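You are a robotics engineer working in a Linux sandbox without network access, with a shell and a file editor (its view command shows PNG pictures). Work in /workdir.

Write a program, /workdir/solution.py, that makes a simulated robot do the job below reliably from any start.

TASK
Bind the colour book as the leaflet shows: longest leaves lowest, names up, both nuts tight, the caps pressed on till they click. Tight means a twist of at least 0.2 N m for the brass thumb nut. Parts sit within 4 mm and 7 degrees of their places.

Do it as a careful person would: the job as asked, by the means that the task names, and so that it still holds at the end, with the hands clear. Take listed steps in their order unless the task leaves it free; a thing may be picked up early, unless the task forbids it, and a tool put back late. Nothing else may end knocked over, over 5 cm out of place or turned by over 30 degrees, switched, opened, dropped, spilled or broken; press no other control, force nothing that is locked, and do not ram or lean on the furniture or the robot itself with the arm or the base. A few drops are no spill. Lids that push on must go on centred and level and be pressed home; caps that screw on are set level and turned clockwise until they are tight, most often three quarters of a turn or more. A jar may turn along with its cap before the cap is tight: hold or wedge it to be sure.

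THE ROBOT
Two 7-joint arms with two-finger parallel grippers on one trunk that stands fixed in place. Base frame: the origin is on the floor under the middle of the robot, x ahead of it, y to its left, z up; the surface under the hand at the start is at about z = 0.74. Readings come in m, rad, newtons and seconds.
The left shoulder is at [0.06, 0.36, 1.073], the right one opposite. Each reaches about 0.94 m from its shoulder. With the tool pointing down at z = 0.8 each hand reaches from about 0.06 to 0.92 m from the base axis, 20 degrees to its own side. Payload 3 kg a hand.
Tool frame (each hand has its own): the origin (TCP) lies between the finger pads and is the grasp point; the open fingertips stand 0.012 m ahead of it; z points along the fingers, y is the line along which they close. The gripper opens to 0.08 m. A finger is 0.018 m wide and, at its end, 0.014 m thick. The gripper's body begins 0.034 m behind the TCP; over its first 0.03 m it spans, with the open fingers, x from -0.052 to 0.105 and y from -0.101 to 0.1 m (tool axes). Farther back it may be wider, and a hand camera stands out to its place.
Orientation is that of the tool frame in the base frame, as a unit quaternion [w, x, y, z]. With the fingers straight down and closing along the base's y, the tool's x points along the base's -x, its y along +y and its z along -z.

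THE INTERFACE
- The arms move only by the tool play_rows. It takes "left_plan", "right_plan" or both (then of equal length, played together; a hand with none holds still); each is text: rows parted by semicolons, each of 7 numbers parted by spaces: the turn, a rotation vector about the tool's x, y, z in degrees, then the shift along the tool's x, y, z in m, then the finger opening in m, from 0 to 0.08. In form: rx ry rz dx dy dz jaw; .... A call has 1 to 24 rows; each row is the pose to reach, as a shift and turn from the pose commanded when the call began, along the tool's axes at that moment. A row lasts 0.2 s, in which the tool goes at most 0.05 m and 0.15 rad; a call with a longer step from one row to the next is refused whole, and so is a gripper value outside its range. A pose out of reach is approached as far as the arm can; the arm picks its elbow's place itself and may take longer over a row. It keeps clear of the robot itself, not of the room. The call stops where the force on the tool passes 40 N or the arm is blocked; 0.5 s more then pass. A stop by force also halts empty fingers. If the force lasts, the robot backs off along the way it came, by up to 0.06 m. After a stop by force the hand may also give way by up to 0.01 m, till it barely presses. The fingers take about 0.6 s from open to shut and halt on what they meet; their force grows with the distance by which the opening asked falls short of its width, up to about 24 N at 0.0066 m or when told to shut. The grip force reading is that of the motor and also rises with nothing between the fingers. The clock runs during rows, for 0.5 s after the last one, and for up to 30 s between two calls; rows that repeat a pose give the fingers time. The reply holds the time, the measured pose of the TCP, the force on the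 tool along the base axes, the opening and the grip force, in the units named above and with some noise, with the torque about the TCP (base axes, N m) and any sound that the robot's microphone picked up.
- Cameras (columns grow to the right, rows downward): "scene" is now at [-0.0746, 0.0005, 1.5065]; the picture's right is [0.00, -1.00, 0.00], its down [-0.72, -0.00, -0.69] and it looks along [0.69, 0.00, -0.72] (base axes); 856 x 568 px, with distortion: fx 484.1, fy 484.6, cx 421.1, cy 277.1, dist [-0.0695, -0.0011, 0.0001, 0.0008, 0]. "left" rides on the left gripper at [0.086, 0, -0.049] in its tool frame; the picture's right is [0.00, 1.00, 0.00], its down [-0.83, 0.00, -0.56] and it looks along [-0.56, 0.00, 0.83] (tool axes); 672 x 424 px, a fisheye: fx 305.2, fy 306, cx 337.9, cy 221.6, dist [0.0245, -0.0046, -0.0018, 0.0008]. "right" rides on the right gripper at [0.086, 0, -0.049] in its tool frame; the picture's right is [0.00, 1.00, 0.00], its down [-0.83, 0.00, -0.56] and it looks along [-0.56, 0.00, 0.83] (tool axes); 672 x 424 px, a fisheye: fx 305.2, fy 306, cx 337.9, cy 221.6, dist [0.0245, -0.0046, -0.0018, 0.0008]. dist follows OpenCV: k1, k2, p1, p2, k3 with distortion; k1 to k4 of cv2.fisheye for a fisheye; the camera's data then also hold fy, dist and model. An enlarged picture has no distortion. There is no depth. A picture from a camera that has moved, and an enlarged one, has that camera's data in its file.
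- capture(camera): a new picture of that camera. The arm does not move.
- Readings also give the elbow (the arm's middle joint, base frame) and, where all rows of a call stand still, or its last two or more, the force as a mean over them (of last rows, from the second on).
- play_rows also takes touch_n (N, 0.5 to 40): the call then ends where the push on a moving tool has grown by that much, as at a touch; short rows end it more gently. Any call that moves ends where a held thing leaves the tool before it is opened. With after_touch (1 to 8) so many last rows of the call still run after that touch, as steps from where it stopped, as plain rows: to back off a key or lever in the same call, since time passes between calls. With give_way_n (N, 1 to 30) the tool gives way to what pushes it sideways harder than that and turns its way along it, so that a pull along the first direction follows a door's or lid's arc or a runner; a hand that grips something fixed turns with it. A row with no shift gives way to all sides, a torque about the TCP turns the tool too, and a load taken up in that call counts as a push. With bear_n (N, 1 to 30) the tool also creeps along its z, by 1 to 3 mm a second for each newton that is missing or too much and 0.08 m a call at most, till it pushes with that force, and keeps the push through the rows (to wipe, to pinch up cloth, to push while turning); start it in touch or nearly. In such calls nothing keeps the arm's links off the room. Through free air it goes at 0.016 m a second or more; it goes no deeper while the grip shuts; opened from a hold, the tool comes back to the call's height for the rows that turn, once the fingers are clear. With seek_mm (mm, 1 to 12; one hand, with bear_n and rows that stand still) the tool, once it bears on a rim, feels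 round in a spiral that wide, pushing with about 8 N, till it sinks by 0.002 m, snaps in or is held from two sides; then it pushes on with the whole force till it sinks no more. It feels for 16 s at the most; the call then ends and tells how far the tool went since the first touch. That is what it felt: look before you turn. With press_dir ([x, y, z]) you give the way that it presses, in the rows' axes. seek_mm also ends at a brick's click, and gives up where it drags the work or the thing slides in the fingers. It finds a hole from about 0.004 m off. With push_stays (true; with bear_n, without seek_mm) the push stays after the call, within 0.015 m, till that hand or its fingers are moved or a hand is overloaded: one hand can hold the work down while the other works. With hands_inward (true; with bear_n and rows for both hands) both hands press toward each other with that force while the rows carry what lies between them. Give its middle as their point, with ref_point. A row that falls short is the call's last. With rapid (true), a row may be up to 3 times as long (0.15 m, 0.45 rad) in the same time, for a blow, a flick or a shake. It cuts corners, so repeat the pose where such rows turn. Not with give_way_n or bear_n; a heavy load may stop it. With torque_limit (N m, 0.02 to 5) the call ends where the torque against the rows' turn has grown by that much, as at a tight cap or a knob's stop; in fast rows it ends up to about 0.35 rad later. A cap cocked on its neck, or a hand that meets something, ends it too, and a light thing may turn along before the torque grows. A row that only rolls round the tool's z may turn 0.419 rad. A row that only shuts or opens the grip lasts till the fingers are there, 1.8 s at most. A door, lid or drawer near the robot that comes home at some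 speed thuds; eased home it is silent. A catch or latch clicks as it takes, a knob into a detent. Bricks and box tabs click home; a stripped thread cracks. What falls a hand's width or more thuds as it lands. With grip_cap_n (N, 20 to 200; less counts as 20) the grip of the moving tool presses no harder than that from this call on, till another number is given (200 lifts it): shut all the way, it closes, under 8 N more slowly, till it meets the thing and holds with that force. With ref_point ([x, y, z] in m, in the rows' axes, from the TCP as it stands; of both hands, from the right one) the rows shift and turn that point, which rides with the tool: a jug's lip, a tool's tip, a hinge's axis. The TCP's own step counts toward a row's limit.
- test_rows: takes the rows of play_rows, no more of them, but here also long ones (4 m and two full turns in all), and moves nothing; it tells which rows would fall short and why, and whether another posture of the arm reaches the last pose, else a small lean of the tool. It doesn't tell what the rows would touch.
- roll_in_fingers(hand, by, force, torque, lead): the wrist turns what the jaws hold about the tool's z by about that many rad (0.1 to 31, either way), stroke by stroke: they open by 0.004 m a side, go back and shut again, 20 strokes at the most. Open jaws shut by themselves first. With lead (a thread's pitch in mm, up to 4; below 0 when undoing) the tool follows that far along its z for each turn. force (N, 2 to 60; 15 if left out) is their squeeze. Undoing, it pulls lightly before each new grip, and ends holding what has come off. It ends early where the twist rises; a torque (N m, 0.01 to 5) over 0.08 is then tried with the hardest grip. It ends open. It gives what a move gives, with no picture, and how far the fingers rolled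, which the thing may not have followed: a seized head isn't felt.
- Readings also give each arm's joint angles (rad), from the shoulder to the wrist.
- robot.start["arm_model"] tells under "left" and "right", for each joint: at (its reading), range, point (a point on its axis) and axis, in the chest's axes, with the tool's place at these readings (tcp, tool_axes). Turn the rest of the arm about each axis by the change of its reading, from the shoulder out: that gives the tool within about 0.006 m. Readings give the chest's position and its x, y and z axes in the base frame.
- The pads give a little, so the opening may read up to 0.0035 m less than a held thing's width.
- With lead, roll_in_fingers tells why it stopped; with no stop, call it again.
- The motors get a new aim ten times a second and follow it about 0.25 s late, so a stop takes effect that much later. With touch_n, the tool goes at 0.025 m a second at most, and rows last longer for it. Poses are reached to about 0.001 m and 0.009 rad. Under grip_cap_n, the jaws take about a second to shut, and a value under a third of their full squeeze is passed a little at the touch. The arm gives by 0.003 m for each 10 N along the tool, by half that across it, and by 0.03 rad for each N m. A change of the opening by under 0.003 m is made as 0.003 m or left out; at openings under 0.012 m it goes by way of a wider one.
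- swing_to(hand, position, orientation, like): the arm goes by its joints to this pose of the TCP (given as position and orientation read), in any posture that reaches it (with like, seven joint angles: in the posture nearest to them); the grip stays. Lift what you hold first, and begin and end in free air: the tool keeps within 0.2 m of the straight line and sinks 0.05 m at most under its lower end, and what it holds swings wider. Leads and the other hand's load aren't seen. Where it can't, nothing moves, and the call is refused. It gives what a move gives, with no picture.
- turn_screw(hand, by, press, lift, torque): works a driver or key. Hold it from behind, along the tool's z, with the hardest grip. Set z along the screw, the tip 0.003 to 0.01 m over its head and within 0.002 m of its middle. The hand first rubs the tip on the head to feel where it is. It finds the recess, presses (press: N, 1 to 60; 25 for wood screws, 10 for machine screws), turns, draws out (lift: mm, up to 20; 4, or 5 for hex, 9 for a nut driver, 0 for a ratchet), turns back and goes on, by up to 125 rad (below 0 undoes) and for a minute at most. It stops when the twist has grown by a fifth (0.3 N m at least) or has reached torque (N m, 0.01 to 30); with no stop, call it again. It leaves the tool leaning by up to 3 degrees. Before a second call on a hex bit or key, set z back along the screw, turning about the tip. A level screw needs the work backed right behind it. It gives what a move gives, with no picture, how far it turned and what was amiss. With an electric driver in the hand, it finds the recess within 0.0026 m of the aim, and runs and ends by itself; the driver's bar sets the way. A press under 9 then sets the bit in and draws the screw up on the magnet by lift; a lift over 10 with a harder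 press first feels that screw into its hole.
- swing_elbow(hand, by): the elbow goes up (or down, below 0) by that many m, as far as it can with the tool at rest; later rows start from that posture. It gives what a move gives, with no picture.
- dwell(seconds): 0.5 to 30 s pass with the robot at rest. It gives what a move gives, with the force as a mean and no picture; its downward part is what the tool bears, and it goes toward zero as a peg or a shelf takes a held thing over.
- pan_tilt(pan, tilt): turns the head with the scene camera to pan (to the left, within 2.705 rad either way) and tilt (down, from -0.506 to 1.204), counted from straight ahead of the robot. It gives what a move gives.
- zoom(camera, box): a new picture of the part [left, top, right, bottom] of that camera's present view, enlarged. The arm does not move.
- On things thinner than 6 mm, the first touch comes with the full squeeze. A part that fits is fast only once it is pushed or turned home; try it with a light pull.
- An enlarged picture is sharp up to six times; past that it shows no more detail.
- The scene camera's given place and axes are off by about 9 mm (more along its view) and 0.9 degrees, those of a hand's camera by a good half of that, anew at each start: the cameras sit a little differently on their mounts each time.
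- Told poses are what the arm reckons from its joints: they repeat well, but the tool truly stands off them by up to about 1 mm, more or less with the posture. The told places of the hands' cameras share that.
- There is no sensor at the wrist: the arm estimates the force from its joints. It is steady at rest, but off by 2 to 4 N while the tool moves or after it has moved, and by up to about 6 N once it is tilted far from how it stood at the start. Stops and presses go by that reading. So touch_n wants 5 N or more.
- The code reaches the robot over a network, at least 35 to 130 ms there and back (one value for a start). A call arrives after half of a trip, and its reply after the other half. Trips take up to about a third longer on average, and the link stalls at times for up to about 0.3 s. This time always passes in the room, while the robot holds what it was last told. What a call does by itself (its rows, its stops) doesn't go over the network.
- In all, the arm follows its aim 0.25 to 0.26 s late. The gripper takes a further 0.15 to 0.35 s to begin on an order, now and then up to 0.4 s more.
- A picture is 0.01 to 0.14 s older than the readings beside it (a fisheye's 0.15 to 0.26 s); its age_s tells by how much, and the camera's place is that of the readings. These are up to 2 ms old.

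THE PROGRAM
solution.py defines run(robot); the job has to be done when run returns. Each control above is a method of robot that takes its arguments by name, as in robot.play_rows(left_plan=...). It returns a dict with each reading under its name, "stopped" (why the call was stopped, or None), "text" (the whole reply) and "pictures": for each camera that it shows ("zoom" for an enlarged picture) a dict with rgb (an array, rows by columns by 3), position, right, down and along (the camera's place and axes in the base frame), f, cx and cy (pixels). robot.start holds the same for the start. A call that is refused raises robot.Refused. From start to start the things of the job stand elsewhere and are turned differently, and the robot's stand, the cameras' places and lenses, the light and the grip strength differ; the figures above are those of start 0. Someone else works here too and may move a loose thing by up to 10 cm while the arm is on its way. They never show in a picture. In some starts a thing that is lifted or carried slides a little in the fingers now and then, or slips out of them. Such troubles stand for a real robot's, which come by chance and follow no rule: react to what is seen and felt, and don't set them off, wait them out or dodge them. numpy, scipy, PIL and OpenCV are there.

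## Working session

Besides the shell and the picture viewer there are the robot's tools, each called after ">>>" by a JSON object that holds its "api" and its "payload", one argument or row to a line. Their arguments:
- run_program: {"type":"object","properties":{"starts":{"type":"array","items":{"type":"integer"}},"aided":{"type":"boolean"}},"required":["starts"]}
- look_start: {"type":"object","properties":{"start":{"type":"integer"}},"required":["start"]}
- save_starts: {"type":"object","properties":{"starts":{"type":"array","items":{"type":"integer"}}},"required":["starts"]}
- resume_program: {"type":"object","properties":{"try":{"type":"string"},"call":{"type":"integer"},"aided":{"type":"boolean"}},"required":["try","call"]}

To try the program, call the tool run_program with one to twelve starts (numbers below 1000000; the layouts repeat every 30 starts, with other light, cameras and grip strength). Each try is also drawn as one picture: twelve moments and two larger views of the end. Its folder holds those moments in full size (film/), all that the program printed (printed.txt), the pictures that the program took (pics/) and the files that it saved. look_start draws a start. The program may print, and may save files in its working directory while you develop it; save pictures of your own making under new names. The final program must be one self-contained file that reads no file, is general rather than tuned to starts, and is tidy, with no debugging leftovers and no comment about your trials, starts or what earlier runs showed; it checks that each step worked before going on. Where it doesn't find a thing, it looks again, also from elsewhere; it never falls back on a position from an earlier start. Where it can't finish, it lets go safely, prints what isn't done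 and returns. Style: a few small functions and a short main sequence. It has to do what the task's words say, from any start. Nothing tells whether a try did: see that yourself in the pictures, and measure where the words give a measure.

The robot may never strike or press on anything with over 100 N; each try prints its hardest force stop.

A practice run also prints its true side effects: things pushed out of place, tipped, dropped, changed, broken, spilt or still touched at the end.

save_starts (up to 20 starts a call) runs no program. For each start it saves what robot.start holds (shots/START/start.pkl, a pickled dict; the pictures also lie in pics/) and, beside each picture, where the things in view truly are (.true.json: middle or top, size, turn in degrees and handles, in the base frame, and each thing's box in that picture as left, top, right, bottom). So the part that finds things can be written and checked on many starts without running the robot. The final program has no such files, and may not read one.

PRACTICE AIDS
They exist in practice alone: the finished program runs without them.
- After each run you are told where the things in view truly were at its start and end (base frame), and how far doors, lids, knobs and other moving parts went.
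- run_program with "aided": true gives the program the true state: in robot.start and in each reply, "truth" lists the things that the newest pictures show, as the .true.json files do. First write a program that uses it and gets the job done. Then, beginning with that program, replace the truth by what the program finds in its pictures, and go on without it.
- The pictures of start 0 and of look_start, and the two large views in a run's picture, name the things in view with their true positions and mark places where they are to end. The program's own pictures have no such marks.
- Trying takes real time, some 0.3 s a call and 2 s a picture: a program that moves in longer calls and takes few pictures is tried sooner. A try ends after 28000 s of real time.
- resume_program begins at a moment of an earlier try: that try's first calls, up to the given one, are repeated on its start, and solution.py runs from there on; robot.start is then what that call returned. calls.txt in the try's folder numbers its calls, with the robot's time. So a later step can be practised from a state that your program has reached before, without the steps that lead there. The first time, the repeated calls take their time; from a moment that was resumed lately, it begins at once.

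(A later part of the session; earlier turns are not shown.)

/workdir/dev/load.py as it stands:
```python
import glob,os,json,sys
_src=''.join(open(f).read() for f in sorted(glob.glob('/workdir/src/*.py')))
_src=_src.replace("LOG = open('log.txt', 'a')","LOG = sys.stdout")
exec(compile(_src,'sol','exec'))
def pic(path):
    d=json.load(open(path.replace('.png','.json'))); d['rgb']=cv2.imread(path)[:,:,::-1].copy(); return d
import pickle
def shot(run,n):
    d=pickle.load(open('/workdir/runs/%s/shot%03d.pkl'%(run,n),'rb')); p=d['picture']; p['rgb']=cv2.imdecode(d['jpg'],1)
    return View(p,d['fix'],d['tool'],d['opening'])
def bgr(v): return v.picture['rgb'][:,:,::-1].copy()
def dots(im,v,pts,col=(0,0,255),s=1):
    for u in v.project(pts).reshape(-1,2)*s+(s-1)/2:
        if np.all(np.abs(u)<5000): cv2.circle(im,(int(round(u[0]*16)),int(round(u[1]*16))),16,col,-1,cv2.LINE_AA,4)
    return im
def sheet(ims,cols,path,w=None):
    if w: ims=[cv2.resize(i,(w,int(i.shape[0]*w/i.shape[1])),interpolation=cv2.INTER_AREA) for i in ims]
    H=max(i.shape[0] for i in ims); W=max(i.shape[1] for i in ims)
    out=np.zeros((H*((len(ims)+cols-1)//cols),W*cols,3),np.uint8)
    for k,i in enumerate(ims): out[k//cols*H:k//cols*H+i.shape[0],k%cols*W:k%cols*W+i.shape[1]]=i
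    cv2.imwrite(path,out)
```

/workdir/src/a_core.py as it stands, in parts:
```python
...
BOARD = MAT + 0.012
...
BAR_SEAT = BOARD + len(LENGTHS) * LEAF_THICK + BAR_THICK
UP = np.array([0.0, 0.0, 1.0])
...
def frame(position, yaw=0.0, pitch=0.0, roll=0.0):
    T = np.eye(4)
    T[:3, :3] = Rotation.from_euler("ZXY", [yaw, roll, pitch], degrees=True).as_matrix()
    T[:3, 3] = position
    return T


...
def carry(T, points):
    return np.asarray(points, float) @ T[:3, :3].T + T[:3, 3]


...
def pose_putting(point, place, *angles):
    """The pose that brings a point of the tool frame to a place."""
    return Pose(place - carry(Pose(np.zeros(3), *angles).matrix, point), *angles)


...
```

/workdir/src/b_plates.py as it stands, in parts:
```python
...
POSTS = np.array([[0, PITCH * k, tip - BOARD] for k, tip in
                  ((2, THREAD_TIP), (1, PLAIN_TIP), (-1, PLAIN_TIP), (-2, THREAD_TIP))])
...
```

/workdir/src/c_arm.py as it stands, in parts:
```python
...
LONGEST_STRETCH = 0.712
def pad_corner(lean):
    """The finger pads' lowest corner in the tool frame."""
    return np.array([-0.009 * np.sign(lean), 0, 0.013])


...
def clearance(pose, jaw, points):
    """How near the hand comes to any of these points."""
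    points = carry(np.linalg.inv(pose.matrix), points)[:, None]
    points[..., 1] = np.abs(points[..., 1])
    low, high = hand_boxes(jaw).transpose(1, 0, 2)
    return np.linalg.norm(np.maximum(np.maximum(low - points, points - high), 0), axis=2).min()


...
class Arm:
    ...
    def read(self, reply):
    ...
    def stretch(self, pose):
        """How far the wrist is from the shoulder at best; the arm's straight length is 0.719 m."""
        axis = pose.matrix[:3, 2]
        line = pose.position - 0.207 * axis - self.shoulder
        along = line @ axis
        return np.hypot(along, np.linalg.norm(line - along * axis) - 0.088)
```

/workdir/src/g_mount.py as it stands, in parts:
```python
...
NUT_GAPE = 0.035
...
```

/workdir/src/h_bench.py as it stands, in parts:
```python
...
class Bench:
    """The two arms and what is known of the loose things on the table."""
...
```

View /workdir/runs/047_start2/film.png

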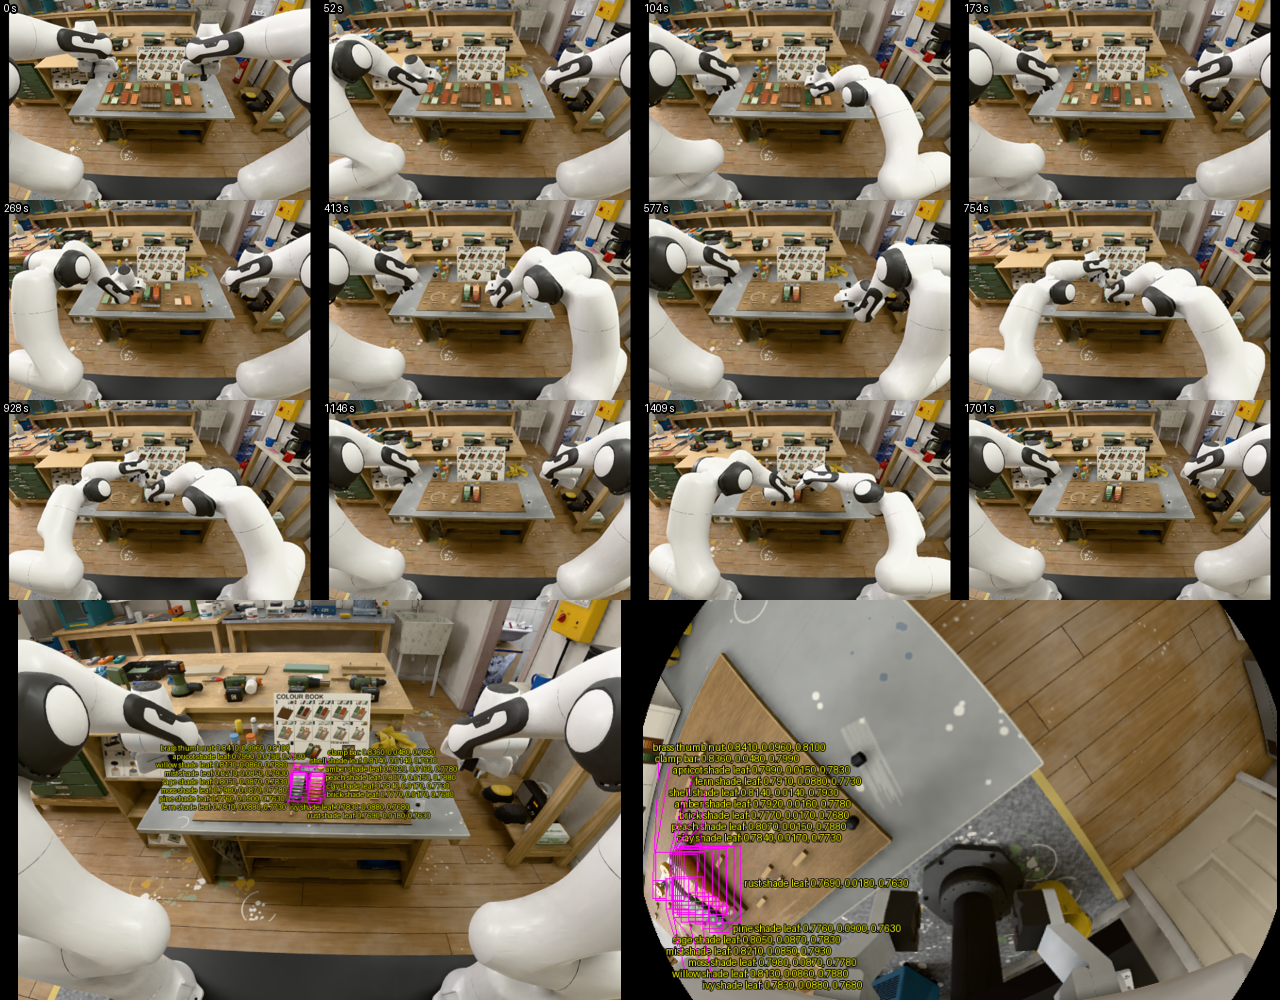

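```bash
cd /workdir; sed -n '/TIGHTEN right/,$p' runs/047_start2/log.txt | grep -a -v '^X' | sed -E 's/ +/ /g; s/\[ /[/g; s/ \]/]/g' | cut -c1-175 | sed -n '22,42p;100,114p'
```

```text
 r 2 err [0.8 -0.3 -0.6] 0.2 -0.0 at [0.8312 0.0187 0.8203] -114 -48 -0.0 f [0.2 -2.3 0.4] w 0.0246 j [0.3 1.2 0.2 1. 0.9 0.5 -1.6] 1180.4 
 r 2 err [0.5 -1. -0.4] -0.1 -0.1 at [0.83 0.0185 0.8205] -130 -48 0.0 f [1. -2.1 -0.4] w 0.0246 j [0.4 1.2 0.2 1.1 1. 0.2 -1.4] 1181.5 
 r 1 err [0.4 -1.2 -0.4] -0.0 -0.1 at [0.8296 0.0187 0.8205] -138 -48 0.1 f [0.2 -6.2 1.3] w 0.0246 j [0.4 1.2 0.1 1.1 1. 0.1 -1.3] 1182.3 
 r 6 err [-0.2 0.4 -0.8] -0.0 -0.2 at [0.8312 0.019 0.8201] -98 -48 0.1 f [-0.9 -1.6 -0.8] w 0.0346 j [0.3 1.3 0.2 0.7 0.8 0.9 -1.6] 1185.3 
 r 2 err [-0. 0.2 0.] 0.0 -0.2 at [0.8314 0.0188 0.8209] -98 -48 0.1 f [-2.6 -1.6 -1.5] w 0.0251 j [0.3 1.3 0.2 0.7 0.8 0.9 -1.6] 1186.7 
 r 2 err [0.7 0.7 -0.1] 0.0 -0.0 at [0.8311 0.0196 0.8208] -114 -48 0.1 f [2.6 0.1 1.2] w 0.0246 j [0.3 1.2 0.2 1. 0.9 0.5 -1.6] 1187.7 
 r 2 err [0.6 -0.3 -0.3] 0.2 -0.2 at [0.8301 0.0191 0.8206] -130 -48 0.1 f [1.6 -0.1 -1.] w 0.0246 j [0.4 1.2 0.2 1.1 1. 0.2 -1.4] 1188.9 
 r 1 err [0.7 -0.7 -0.3] -0.0 -0.1 at [0.8299 0.0191 0.8206] -138 -48 0.1 f [1.7 -6. 1.6] w 0.0246 j [0.4 1.2 0.1 1.1 1. 0.1 -1.3] 1189.8 
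 r 6 err [-0.2 -0.4 -0.9] 0.2 0.1 at [0.8312 0.0182 0.82] -98 -48 0.1 f [-2. -0.7 -2.4] w 0.0348 j [0.3 1.4 0.2 0.7 0.8 0.9 -1.6] 1192.2 
 r 2 err [-0.5 1. -0.3] -0.1 -0.0 at [0.8309 0.0196 0.8206] -98 -48 -0.1 f [-5.4 -0.1 -1.5] w 0.0251 j [0.3 1.3 0.2 0.7 0.8 0.9 -1.6] 1193.6 
 r 2 err [0.6 0.6 -0.3] -0.3 0.0 at [0.831 0.0195 0.8206] -114 -48 -0.1 f [-0.6 2. 0.] w 0.0251 j [0.3 1.2 0.2 1. 0.9 0.5 -1.5] 1194.6 
 r 2 err [1. -0.5 -0.5] -0.2 -0.2 at [0.8305 0.0189 0.8204] -130 -48 -0.1 f [1.8 -1.9 -1.9] w 0.0251 j [0.4 1.2 0.1 1.1 1. 0.2 -1.4] 1195.8 
 r 1 err [1. -1. -0.5] -0.2 -0.0 at [0.8302 0.0188 0.8204] -138 -48 -0.1 f [-0.6 -4.8 -2.3] w 0.0251 j [0.5 1.2 0.1 1.1 1. 0.1 -1.3] 1196.6 
 r 6 err [0.2 0.4 0.9] 0.1 0.1 at [0.8316 0.019 0.8218] -98 -48 -0.0 f [-0.7 -1.6 0.6] w 0.0351 j [0.3 1.4 0.2 0.7 0.8 0.9 -1.6] 1198.8 
 r 2 err [-0.7 1.7 -0.2] -0.0 -0.0 at [0.8307 0.0203 0.8207] -98 -48 -0.3 f [-6.7 -4.3 1.4] w 0.0251 j [0.3 1.4 0.2 0.7 0.8 0.9 -1.6] 1200.3 
 r 2 err [0.7 1.3 -0.2] -0.1 0.0 at [0.8311 0.0202 0.8207] -114 -48 -0.3 f [-0.4 2.3 0.6] w 0.0251 j [0.3 1.2 0.2 1. 0.9 0.5 -1.5] 1201.3 
 r 2 err [1.2 -0.4 -0.3] -0.0 0.0 at [0.8308 0.019 0.8206] -130 -48 -0.2 f [0.6 -0.3 -1.2] w 0.0251 j [0.4 1.2 0.2 1.1 1. 0.2 -1.4] 1202.3 
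 r 1 err [1.4 -1.2 -0.3] -0.2 0.1 at [0.8306 0.0186 0.8206] -138 -48 -0.2 f [1.7 -2.8 -1.1] w 0.0251 j [0.4 1.2 0.1 1.1 1. 0.1 -1.2] 1203.1 
 r 6 err [0.5 0.3 0.6] -0.1 0.1 at [0.8321 0.0188 0.8215] -98 -48 -0.0 f [-3.2 -2.2 -1.1] w 0.0351 j [0.3 1.4 0.2 0.7 0.8 0.9 -1.6] 1205.4 
 r 2 err [-1.2 2. -1.] 0.0 0.0 at [0.8304 0.0205 0.8199] -98 -48 -0.3 f [-8.4 -1.1 0.6] w 0.0251 j [0.3 1.4 0.2 0.7 0.8 0.9 -1.6] 1206.8 
 r 2 err [-0.1 0.9 -1.1] 0.0 -0.0 at [0.8305 0.0197 0.8198] -114 -48 -0.1 f [-0.7 0.3 -0.3] w 0.0251 j [0.3 1.2 0.2 1. 0.9 0.5 -1.5] 1207.8 
 r 1 err [0.9 -1.8 -0.5] 0.7 -0.1 at [0.8306 0.0117 0.8204] -137 -48 -0.3 f [-2.1 -5.5 0.5] w 0.0248 j [0.3 1.2 0.3 1.2 0.7 0. -1.1] 1290.0 
 r 6 err [-0. -0.2 -0.2] 0.0 0.2 at [0.8319 0.0117 0.8207] -98 -48 -0.2 f [-2.3 -2.5 -1.5] w 0.0348 j [0.1 1.4 0.5 0.8 0.4 0.8 -1.5] 1292.4 
 r 2 err [-2.2 1.6 -0.2] -0.0 -0.1 at [0.8297 0.0135 0.8207] -98 -48 -0.4 f [-7.3 0.9 0.7] w 0.0251 j [0.1 1.4 0.5 0.8 0.4 0.8 -1.5] 1293.8 
 r 2 err [-0.1 1.1 0.] 0.1 -0.1 at [0.8308 0.0133 0.8209] -114 -48 -0.2 f [-1.4 2.8 -0.1] w 0.0251 j [0.1 1.2 0.5 1.1 0.5 0.4 -1.4] 1294.8 
 r 2 err [0.9 -0.6 -0.2] -0.4 -0.1 at [0.831 0.0121 0.8207] -131 -48 -0.2 f [0.6 1.3 0.6] w 0.0251 j [0.2 1.2 0.4 1.2 0.6 0.1 -1.2] 1295.8 
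 r 1 err [1.2 -1.6 -0.2] 0.1 -0.1 at [0.8309 0.0115 0.8207] -138 -48 -0.3 f [-1.7 -2.7 -0.1] w 0.0248 j [0.3 1.2 0.3 1.2 0.6 0. -1.1] 1296.7 
 r 6 err [-0.1 0.3 -0.8] -0.0 -0.2 at [0.8319 0.0119 0.8201] -98 -48 0.1 f [-1.2 -1.8 0.8] w 0.0348 j [0.1 1.4 0.6 0.8 0.4 0.8 -1.5] 1298.9 
 r 2 err [-1.7 1.9 0.6] 0.0 0.1 at [0.8303 0.0135 0.8215] -98 -48 -0.2 f [-8. -1.7 1.9] w 0.0248 j [0.1 1.4 0.6 0.8 0.4 0.8 -1.5] 1300.3 
 r 2 err [0.1 1.3 0.3] -0.2 0.1 at [0.8311 0.0132 0.8212] -114 -48 -0.0 f [-0.1 1.5 -0.3] w 0.0248 j [0.1 1.2 0.5 1.1 0.5 0.4 -1.4] 1301.3 
 r 2 err [1.1 -0.5 0.4] -0.2 -0.1 at [0.8313 0.0119 0.8213] -130 -48 -0.1 f [-1. 0.8 -1.3] w 0.0248 j [0.2 1.2 0.4 1.2 0.6 0.1 -1.2] 1302.3 
 r 1 err [1.5 -1.4 0.4] -0.2 -0.0 at [0.8313 0.0114 0.8213] -138 -48 -0.2 f [1.9 0.6 -1.7] w 0.0248 j [0.3 1.2 0.3 1.2 0.6 0. -1.] 1303.2 
 r 6 err [-0.2 -0.7 0.3] -0.1 0.1 at [0.8321 0.0107 0.8212] -98 -48 0.1 f [-1. -1.8 -0.7] w 0.0348 j [0.1 1.4 0.6 0.8 0.4 0.8 -1.5] 1305.6 
 r 2 err [-1.7 2.2 -0.2] -0.0 0.1 at [0.8306 0.0136 0.8207] -98 -48 -0.1 f [-10.3 -1.7 0.6] w 0.0251 j [0.1 1.4 0.6 0.8 0.4 0.8 -1.5] 1307.2 
 r 2 err [0.1 1.8 -0.4] -0.2 0.0 at [0.8314 0.0135 0.8205] -114 -48 -0.1 f [0.2 0.2 -1.3] w 0.0251 j [0.1 1.3 0.5 1.1 0.4 0.4 -1.4] 1308.2 
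 r 2 err [0.9 -0.4 -0.3] -0.5 -0.1 at [0.8313 0.0118 0.8206] -131 -48 -0.1 f [-0.5 -1.6 -1.9] w 0.0251 j [0.2 1.2 0.4 1.2 0.5 0.1 -1.2] 1309.4 
```

```bash
cd /workdir; grep -n "" runs/047_start2/calls.txt | awk '$2>1150 && $2<1162' | head -12; cat > dev/t19.py <<'E'
exec(open('/workdir/dev/load.py').read())
import pickle
class R: pass
r=R(); r.start=pickle.load(open(glob.glob('/workdir/shots/*/start.pkl')[0],'rb'))
b=Bench(r)
def window(arm,board,post,lean,back,lift):
    others=carry(board,np.vstack([np.linspace(p*[1,1,0],p,30) for p in POSTS[1:3]]))
    ok=[]
    for turn in range(18,171,4):
        yaw=turn*arm.outward
        corner=carry(board,post)*[1,1,0]+(BAR_SEAT+lift)*UP+back*np.array([np.cos(np.radians(yaw)),np.sin(np.radians(yaw)),0])
        pose=pose_putting(pad_corner(lean),corner,yaw,lean)
        if arm.stretch(pose)<LONGEST_STRETCH and clearance(pose,NUT_GAPE,others)>0.0048: ok.append(turn)
    return (ok[0],ok[-1]) if ok else None
for bx,by,k in ((0.833,0.07,3),(0.833,0.048,3),(0.783,0.12,3),(0.783,0.07,3),(0.783,0.02,3),(0.833,0.12,3),(0.88,0.02,3)):
    board=frame([bx,by,BOARD])
    for arm in b.arms:
        print(bx,by,arm.side,'%.3f'%np.linalg.norm((carry(board,POSTS[k])-arm.shoulder)[:2]))
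        for back,lift in ((0,0.003),(0.004,0.003),(0.004,0.005)):
            print('    ',back,lift,[(lean,window(arm,board,POSTS[k],lean,back,lift)) for lean in (0.01,-10,-20,-30,-35,-40,-45) if window(arm,board,POSTS[k],lean,back,lift)])
E
python3 dev/t19.py | tr -d "(),"
```

```text
704:704 1151.0 s play_rows
705:705 1151.1 s zoom
706:706 1153.5 s play_rows
707:707 1157.3 s play_rows
708:708 1161.6 s play_rows
0.833 0.07 left 0.844
     0 0.003 [-20 118 158 -30 102 150 -35 106 146 -40 106 142 -45 106 134]
     0.004 0.003 [-20 114 146 -30 102 138 -35 98 134 -40 98 130 -45 94 126]
     0.004 0.005 [-20 114 150 -30 102 142 -35 98 138 -40 98 134 -45 94 130]
0.833 0.07 right 0.862
     0 0.003 [-30 114 126 -35 110 130 -40 106 134 -45 102 138]
     0.004 0.003 [-30 114 138 -35 106 142 -40 102 146 -45 102 150]
     0.004 0.005 [-30 114 138 -35 106 146 -40 102 150 -45 102 158]
0.833 0.048 left 0.853
     0 0.003 [-20 138 158 -30 106 150 -35 106 146 -40 106 142 -45 106 134]
     0.004 0.003 [-20 130 146 -30 106 138 -35 102 134 -40 98 130 -45 98 126]
     0.004 0.005 [-20 130 150 -30 106 142 -35 102 138 -40 98 134 -45 98 130]
0.833 0.048 right 0.853
     0 0.003 [-30 106 126 -35 102 130 -40 98 134 -45 98 138]
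     0.004 0.003 [-20 130 130 -30 106 138 -35 102 142 -40 98 146 -45 98 150]
     0.004 0.005 [-20 130 130 -30 106 138 -35 102 146 -40 98 150 -45 98 158]
0.783 0.12 left 0.778
     0 0.003 [0.01 58 122 -10 26 162 -20 54 158 -30 62 150 -35 66 146 -40 70 142 -45 70 134]
     0.004 0.003 [0.01 62 118 -10 34 150 -20 58 146 -30 66 138 -35 66 134 -40 70 130 -45 70 126]
     0.004 0.005 [0.01 62 118 -10 34 154 -20 58 150 -30 66 142 -35 66 138 -40 70 134 -45 70 130]
0.783 0.12 right 0.842
     0 0.003 [-20 110 122 -30 94 126 -35 90 130 -40 90 134 -45 86 138]
     0.004 0.003 [-20 106 130 -30 94 138 -35 90 142 -40 86 146 -45 86 150]
     0.004 0.005 [-20 106 130 -30 94 138 -35 90 146 -40 86 150 -45 86 158]
0.783 0.07 left 0.798
     0 0.003 [0.01 66 122 -10 66 162 -20 70 158 -30 70 150 -35 74 146 -40 74 142 -45 74 134]
     0.004 0.003 [0.01 66 118 -10 66 150 -20 70 146 -30 70 138 -35 74 134 -40 74 130 -45 74 126]
     0.004 0.005 [0.01 66 118 -10 66 154 -20 70 150 -30 70 142 -35 74 138 -40 74 134 -45 74 130]
0.783 0.07 right 0.818
     0 0.003 [-10 110 122 -20 86 122 -30 82 126 -35 78 130 -40 78 134 -45 78 138]
     0.004 0.003 [-10 102 130 -20 82 130 -30 78 138 -35 78 142 -40 78 146 -45 78 150]
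     0.004 0.005 [-10 102 130 -20 82 130 -30 78 138 -35 78 146 -40 78 150 -45 78 158]
0.783 0.02 left 0.821
     0 0.003 [-10 118 162 -20 86 158 -30 82 150 -35 106 146 -40 106 142 -45 106 134]
     0.004 0.003 [-10 110 150 -20 86 146 -30 82 138 -35 82 134 -40 78 130 -45 78 126]
     0.004 0.005 [-10 110 154 -20 86 150 -30 82 142 -35 82 138 -40 78 134 -45 78 130]
0.783 0.02 right 0.796
     0 0.003 [0.01 50 166 -10 62 122 -20 66 122 -30 70 126 -35 70 130 -40 74 134 -45 74 138]
     0.004 0.003 [0.01 54 170 -10 62 130 -20 70 130 -30 70 138 -35 70 142 -40 74 146 -45 74 150]
     0.004 0.005 [0.01 54 170 -10 62 130 -20 66 130 -30 70 138 -35 70 146 -40 74 150 -45 74 158]
0.833 0.12 left 0.825
     0 0.003 [-10 154 162 -20 98 158 -30 94 150 -35 106 146 -40 106 142 -45 106 134]
     0.004 0.003 [-10 130 150 -20 98 146 -30 90 138 -35 90 134 -40 98 130 -45 90 126]
     0.004 0.005 [-10 130 154 -20 98 150 -30 90 142 -35 90 138 -40 98 134 -45 90 130]
0.833 0.12 right 0.886
     0 0.003 [-40 122 134 -45 114 138]
     0.004 0.003 [-35 126 142 -40 118 146 -45 114 150]
     0.004 0.005 [-35 126 146 -40 118 150 -45 110 158]
0.88 0.02 left 0.907
     0 0.003 []
     0.004 0.003 []
     0.004 0.005 []
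0.88 0.02 right 0.885
     0 0.003 [-40 126 134 -45 122 138]
     0.004 0.003 [-35 134 142 -40 122 146 -45 118 150]
     0.004 0.005 [-35 130 146 -40 122 150 -45 118 158]
```

```bash
cd /workdir; ls; wc -l src/*.py
```

```text
__pycache__
dev
pics
runs
shots
solution.py
src
start0
tools
  187 src/a_core.py
  249 src/b_plates.py
  244 src/c_arm.py
  136 src/d_survey.py
  161 src/e_stack.py
  211 src/f_small.py
  316 src/g_mount.py
   80 src/h_bench.py
   12 src/i_main.py
 1596 total
```

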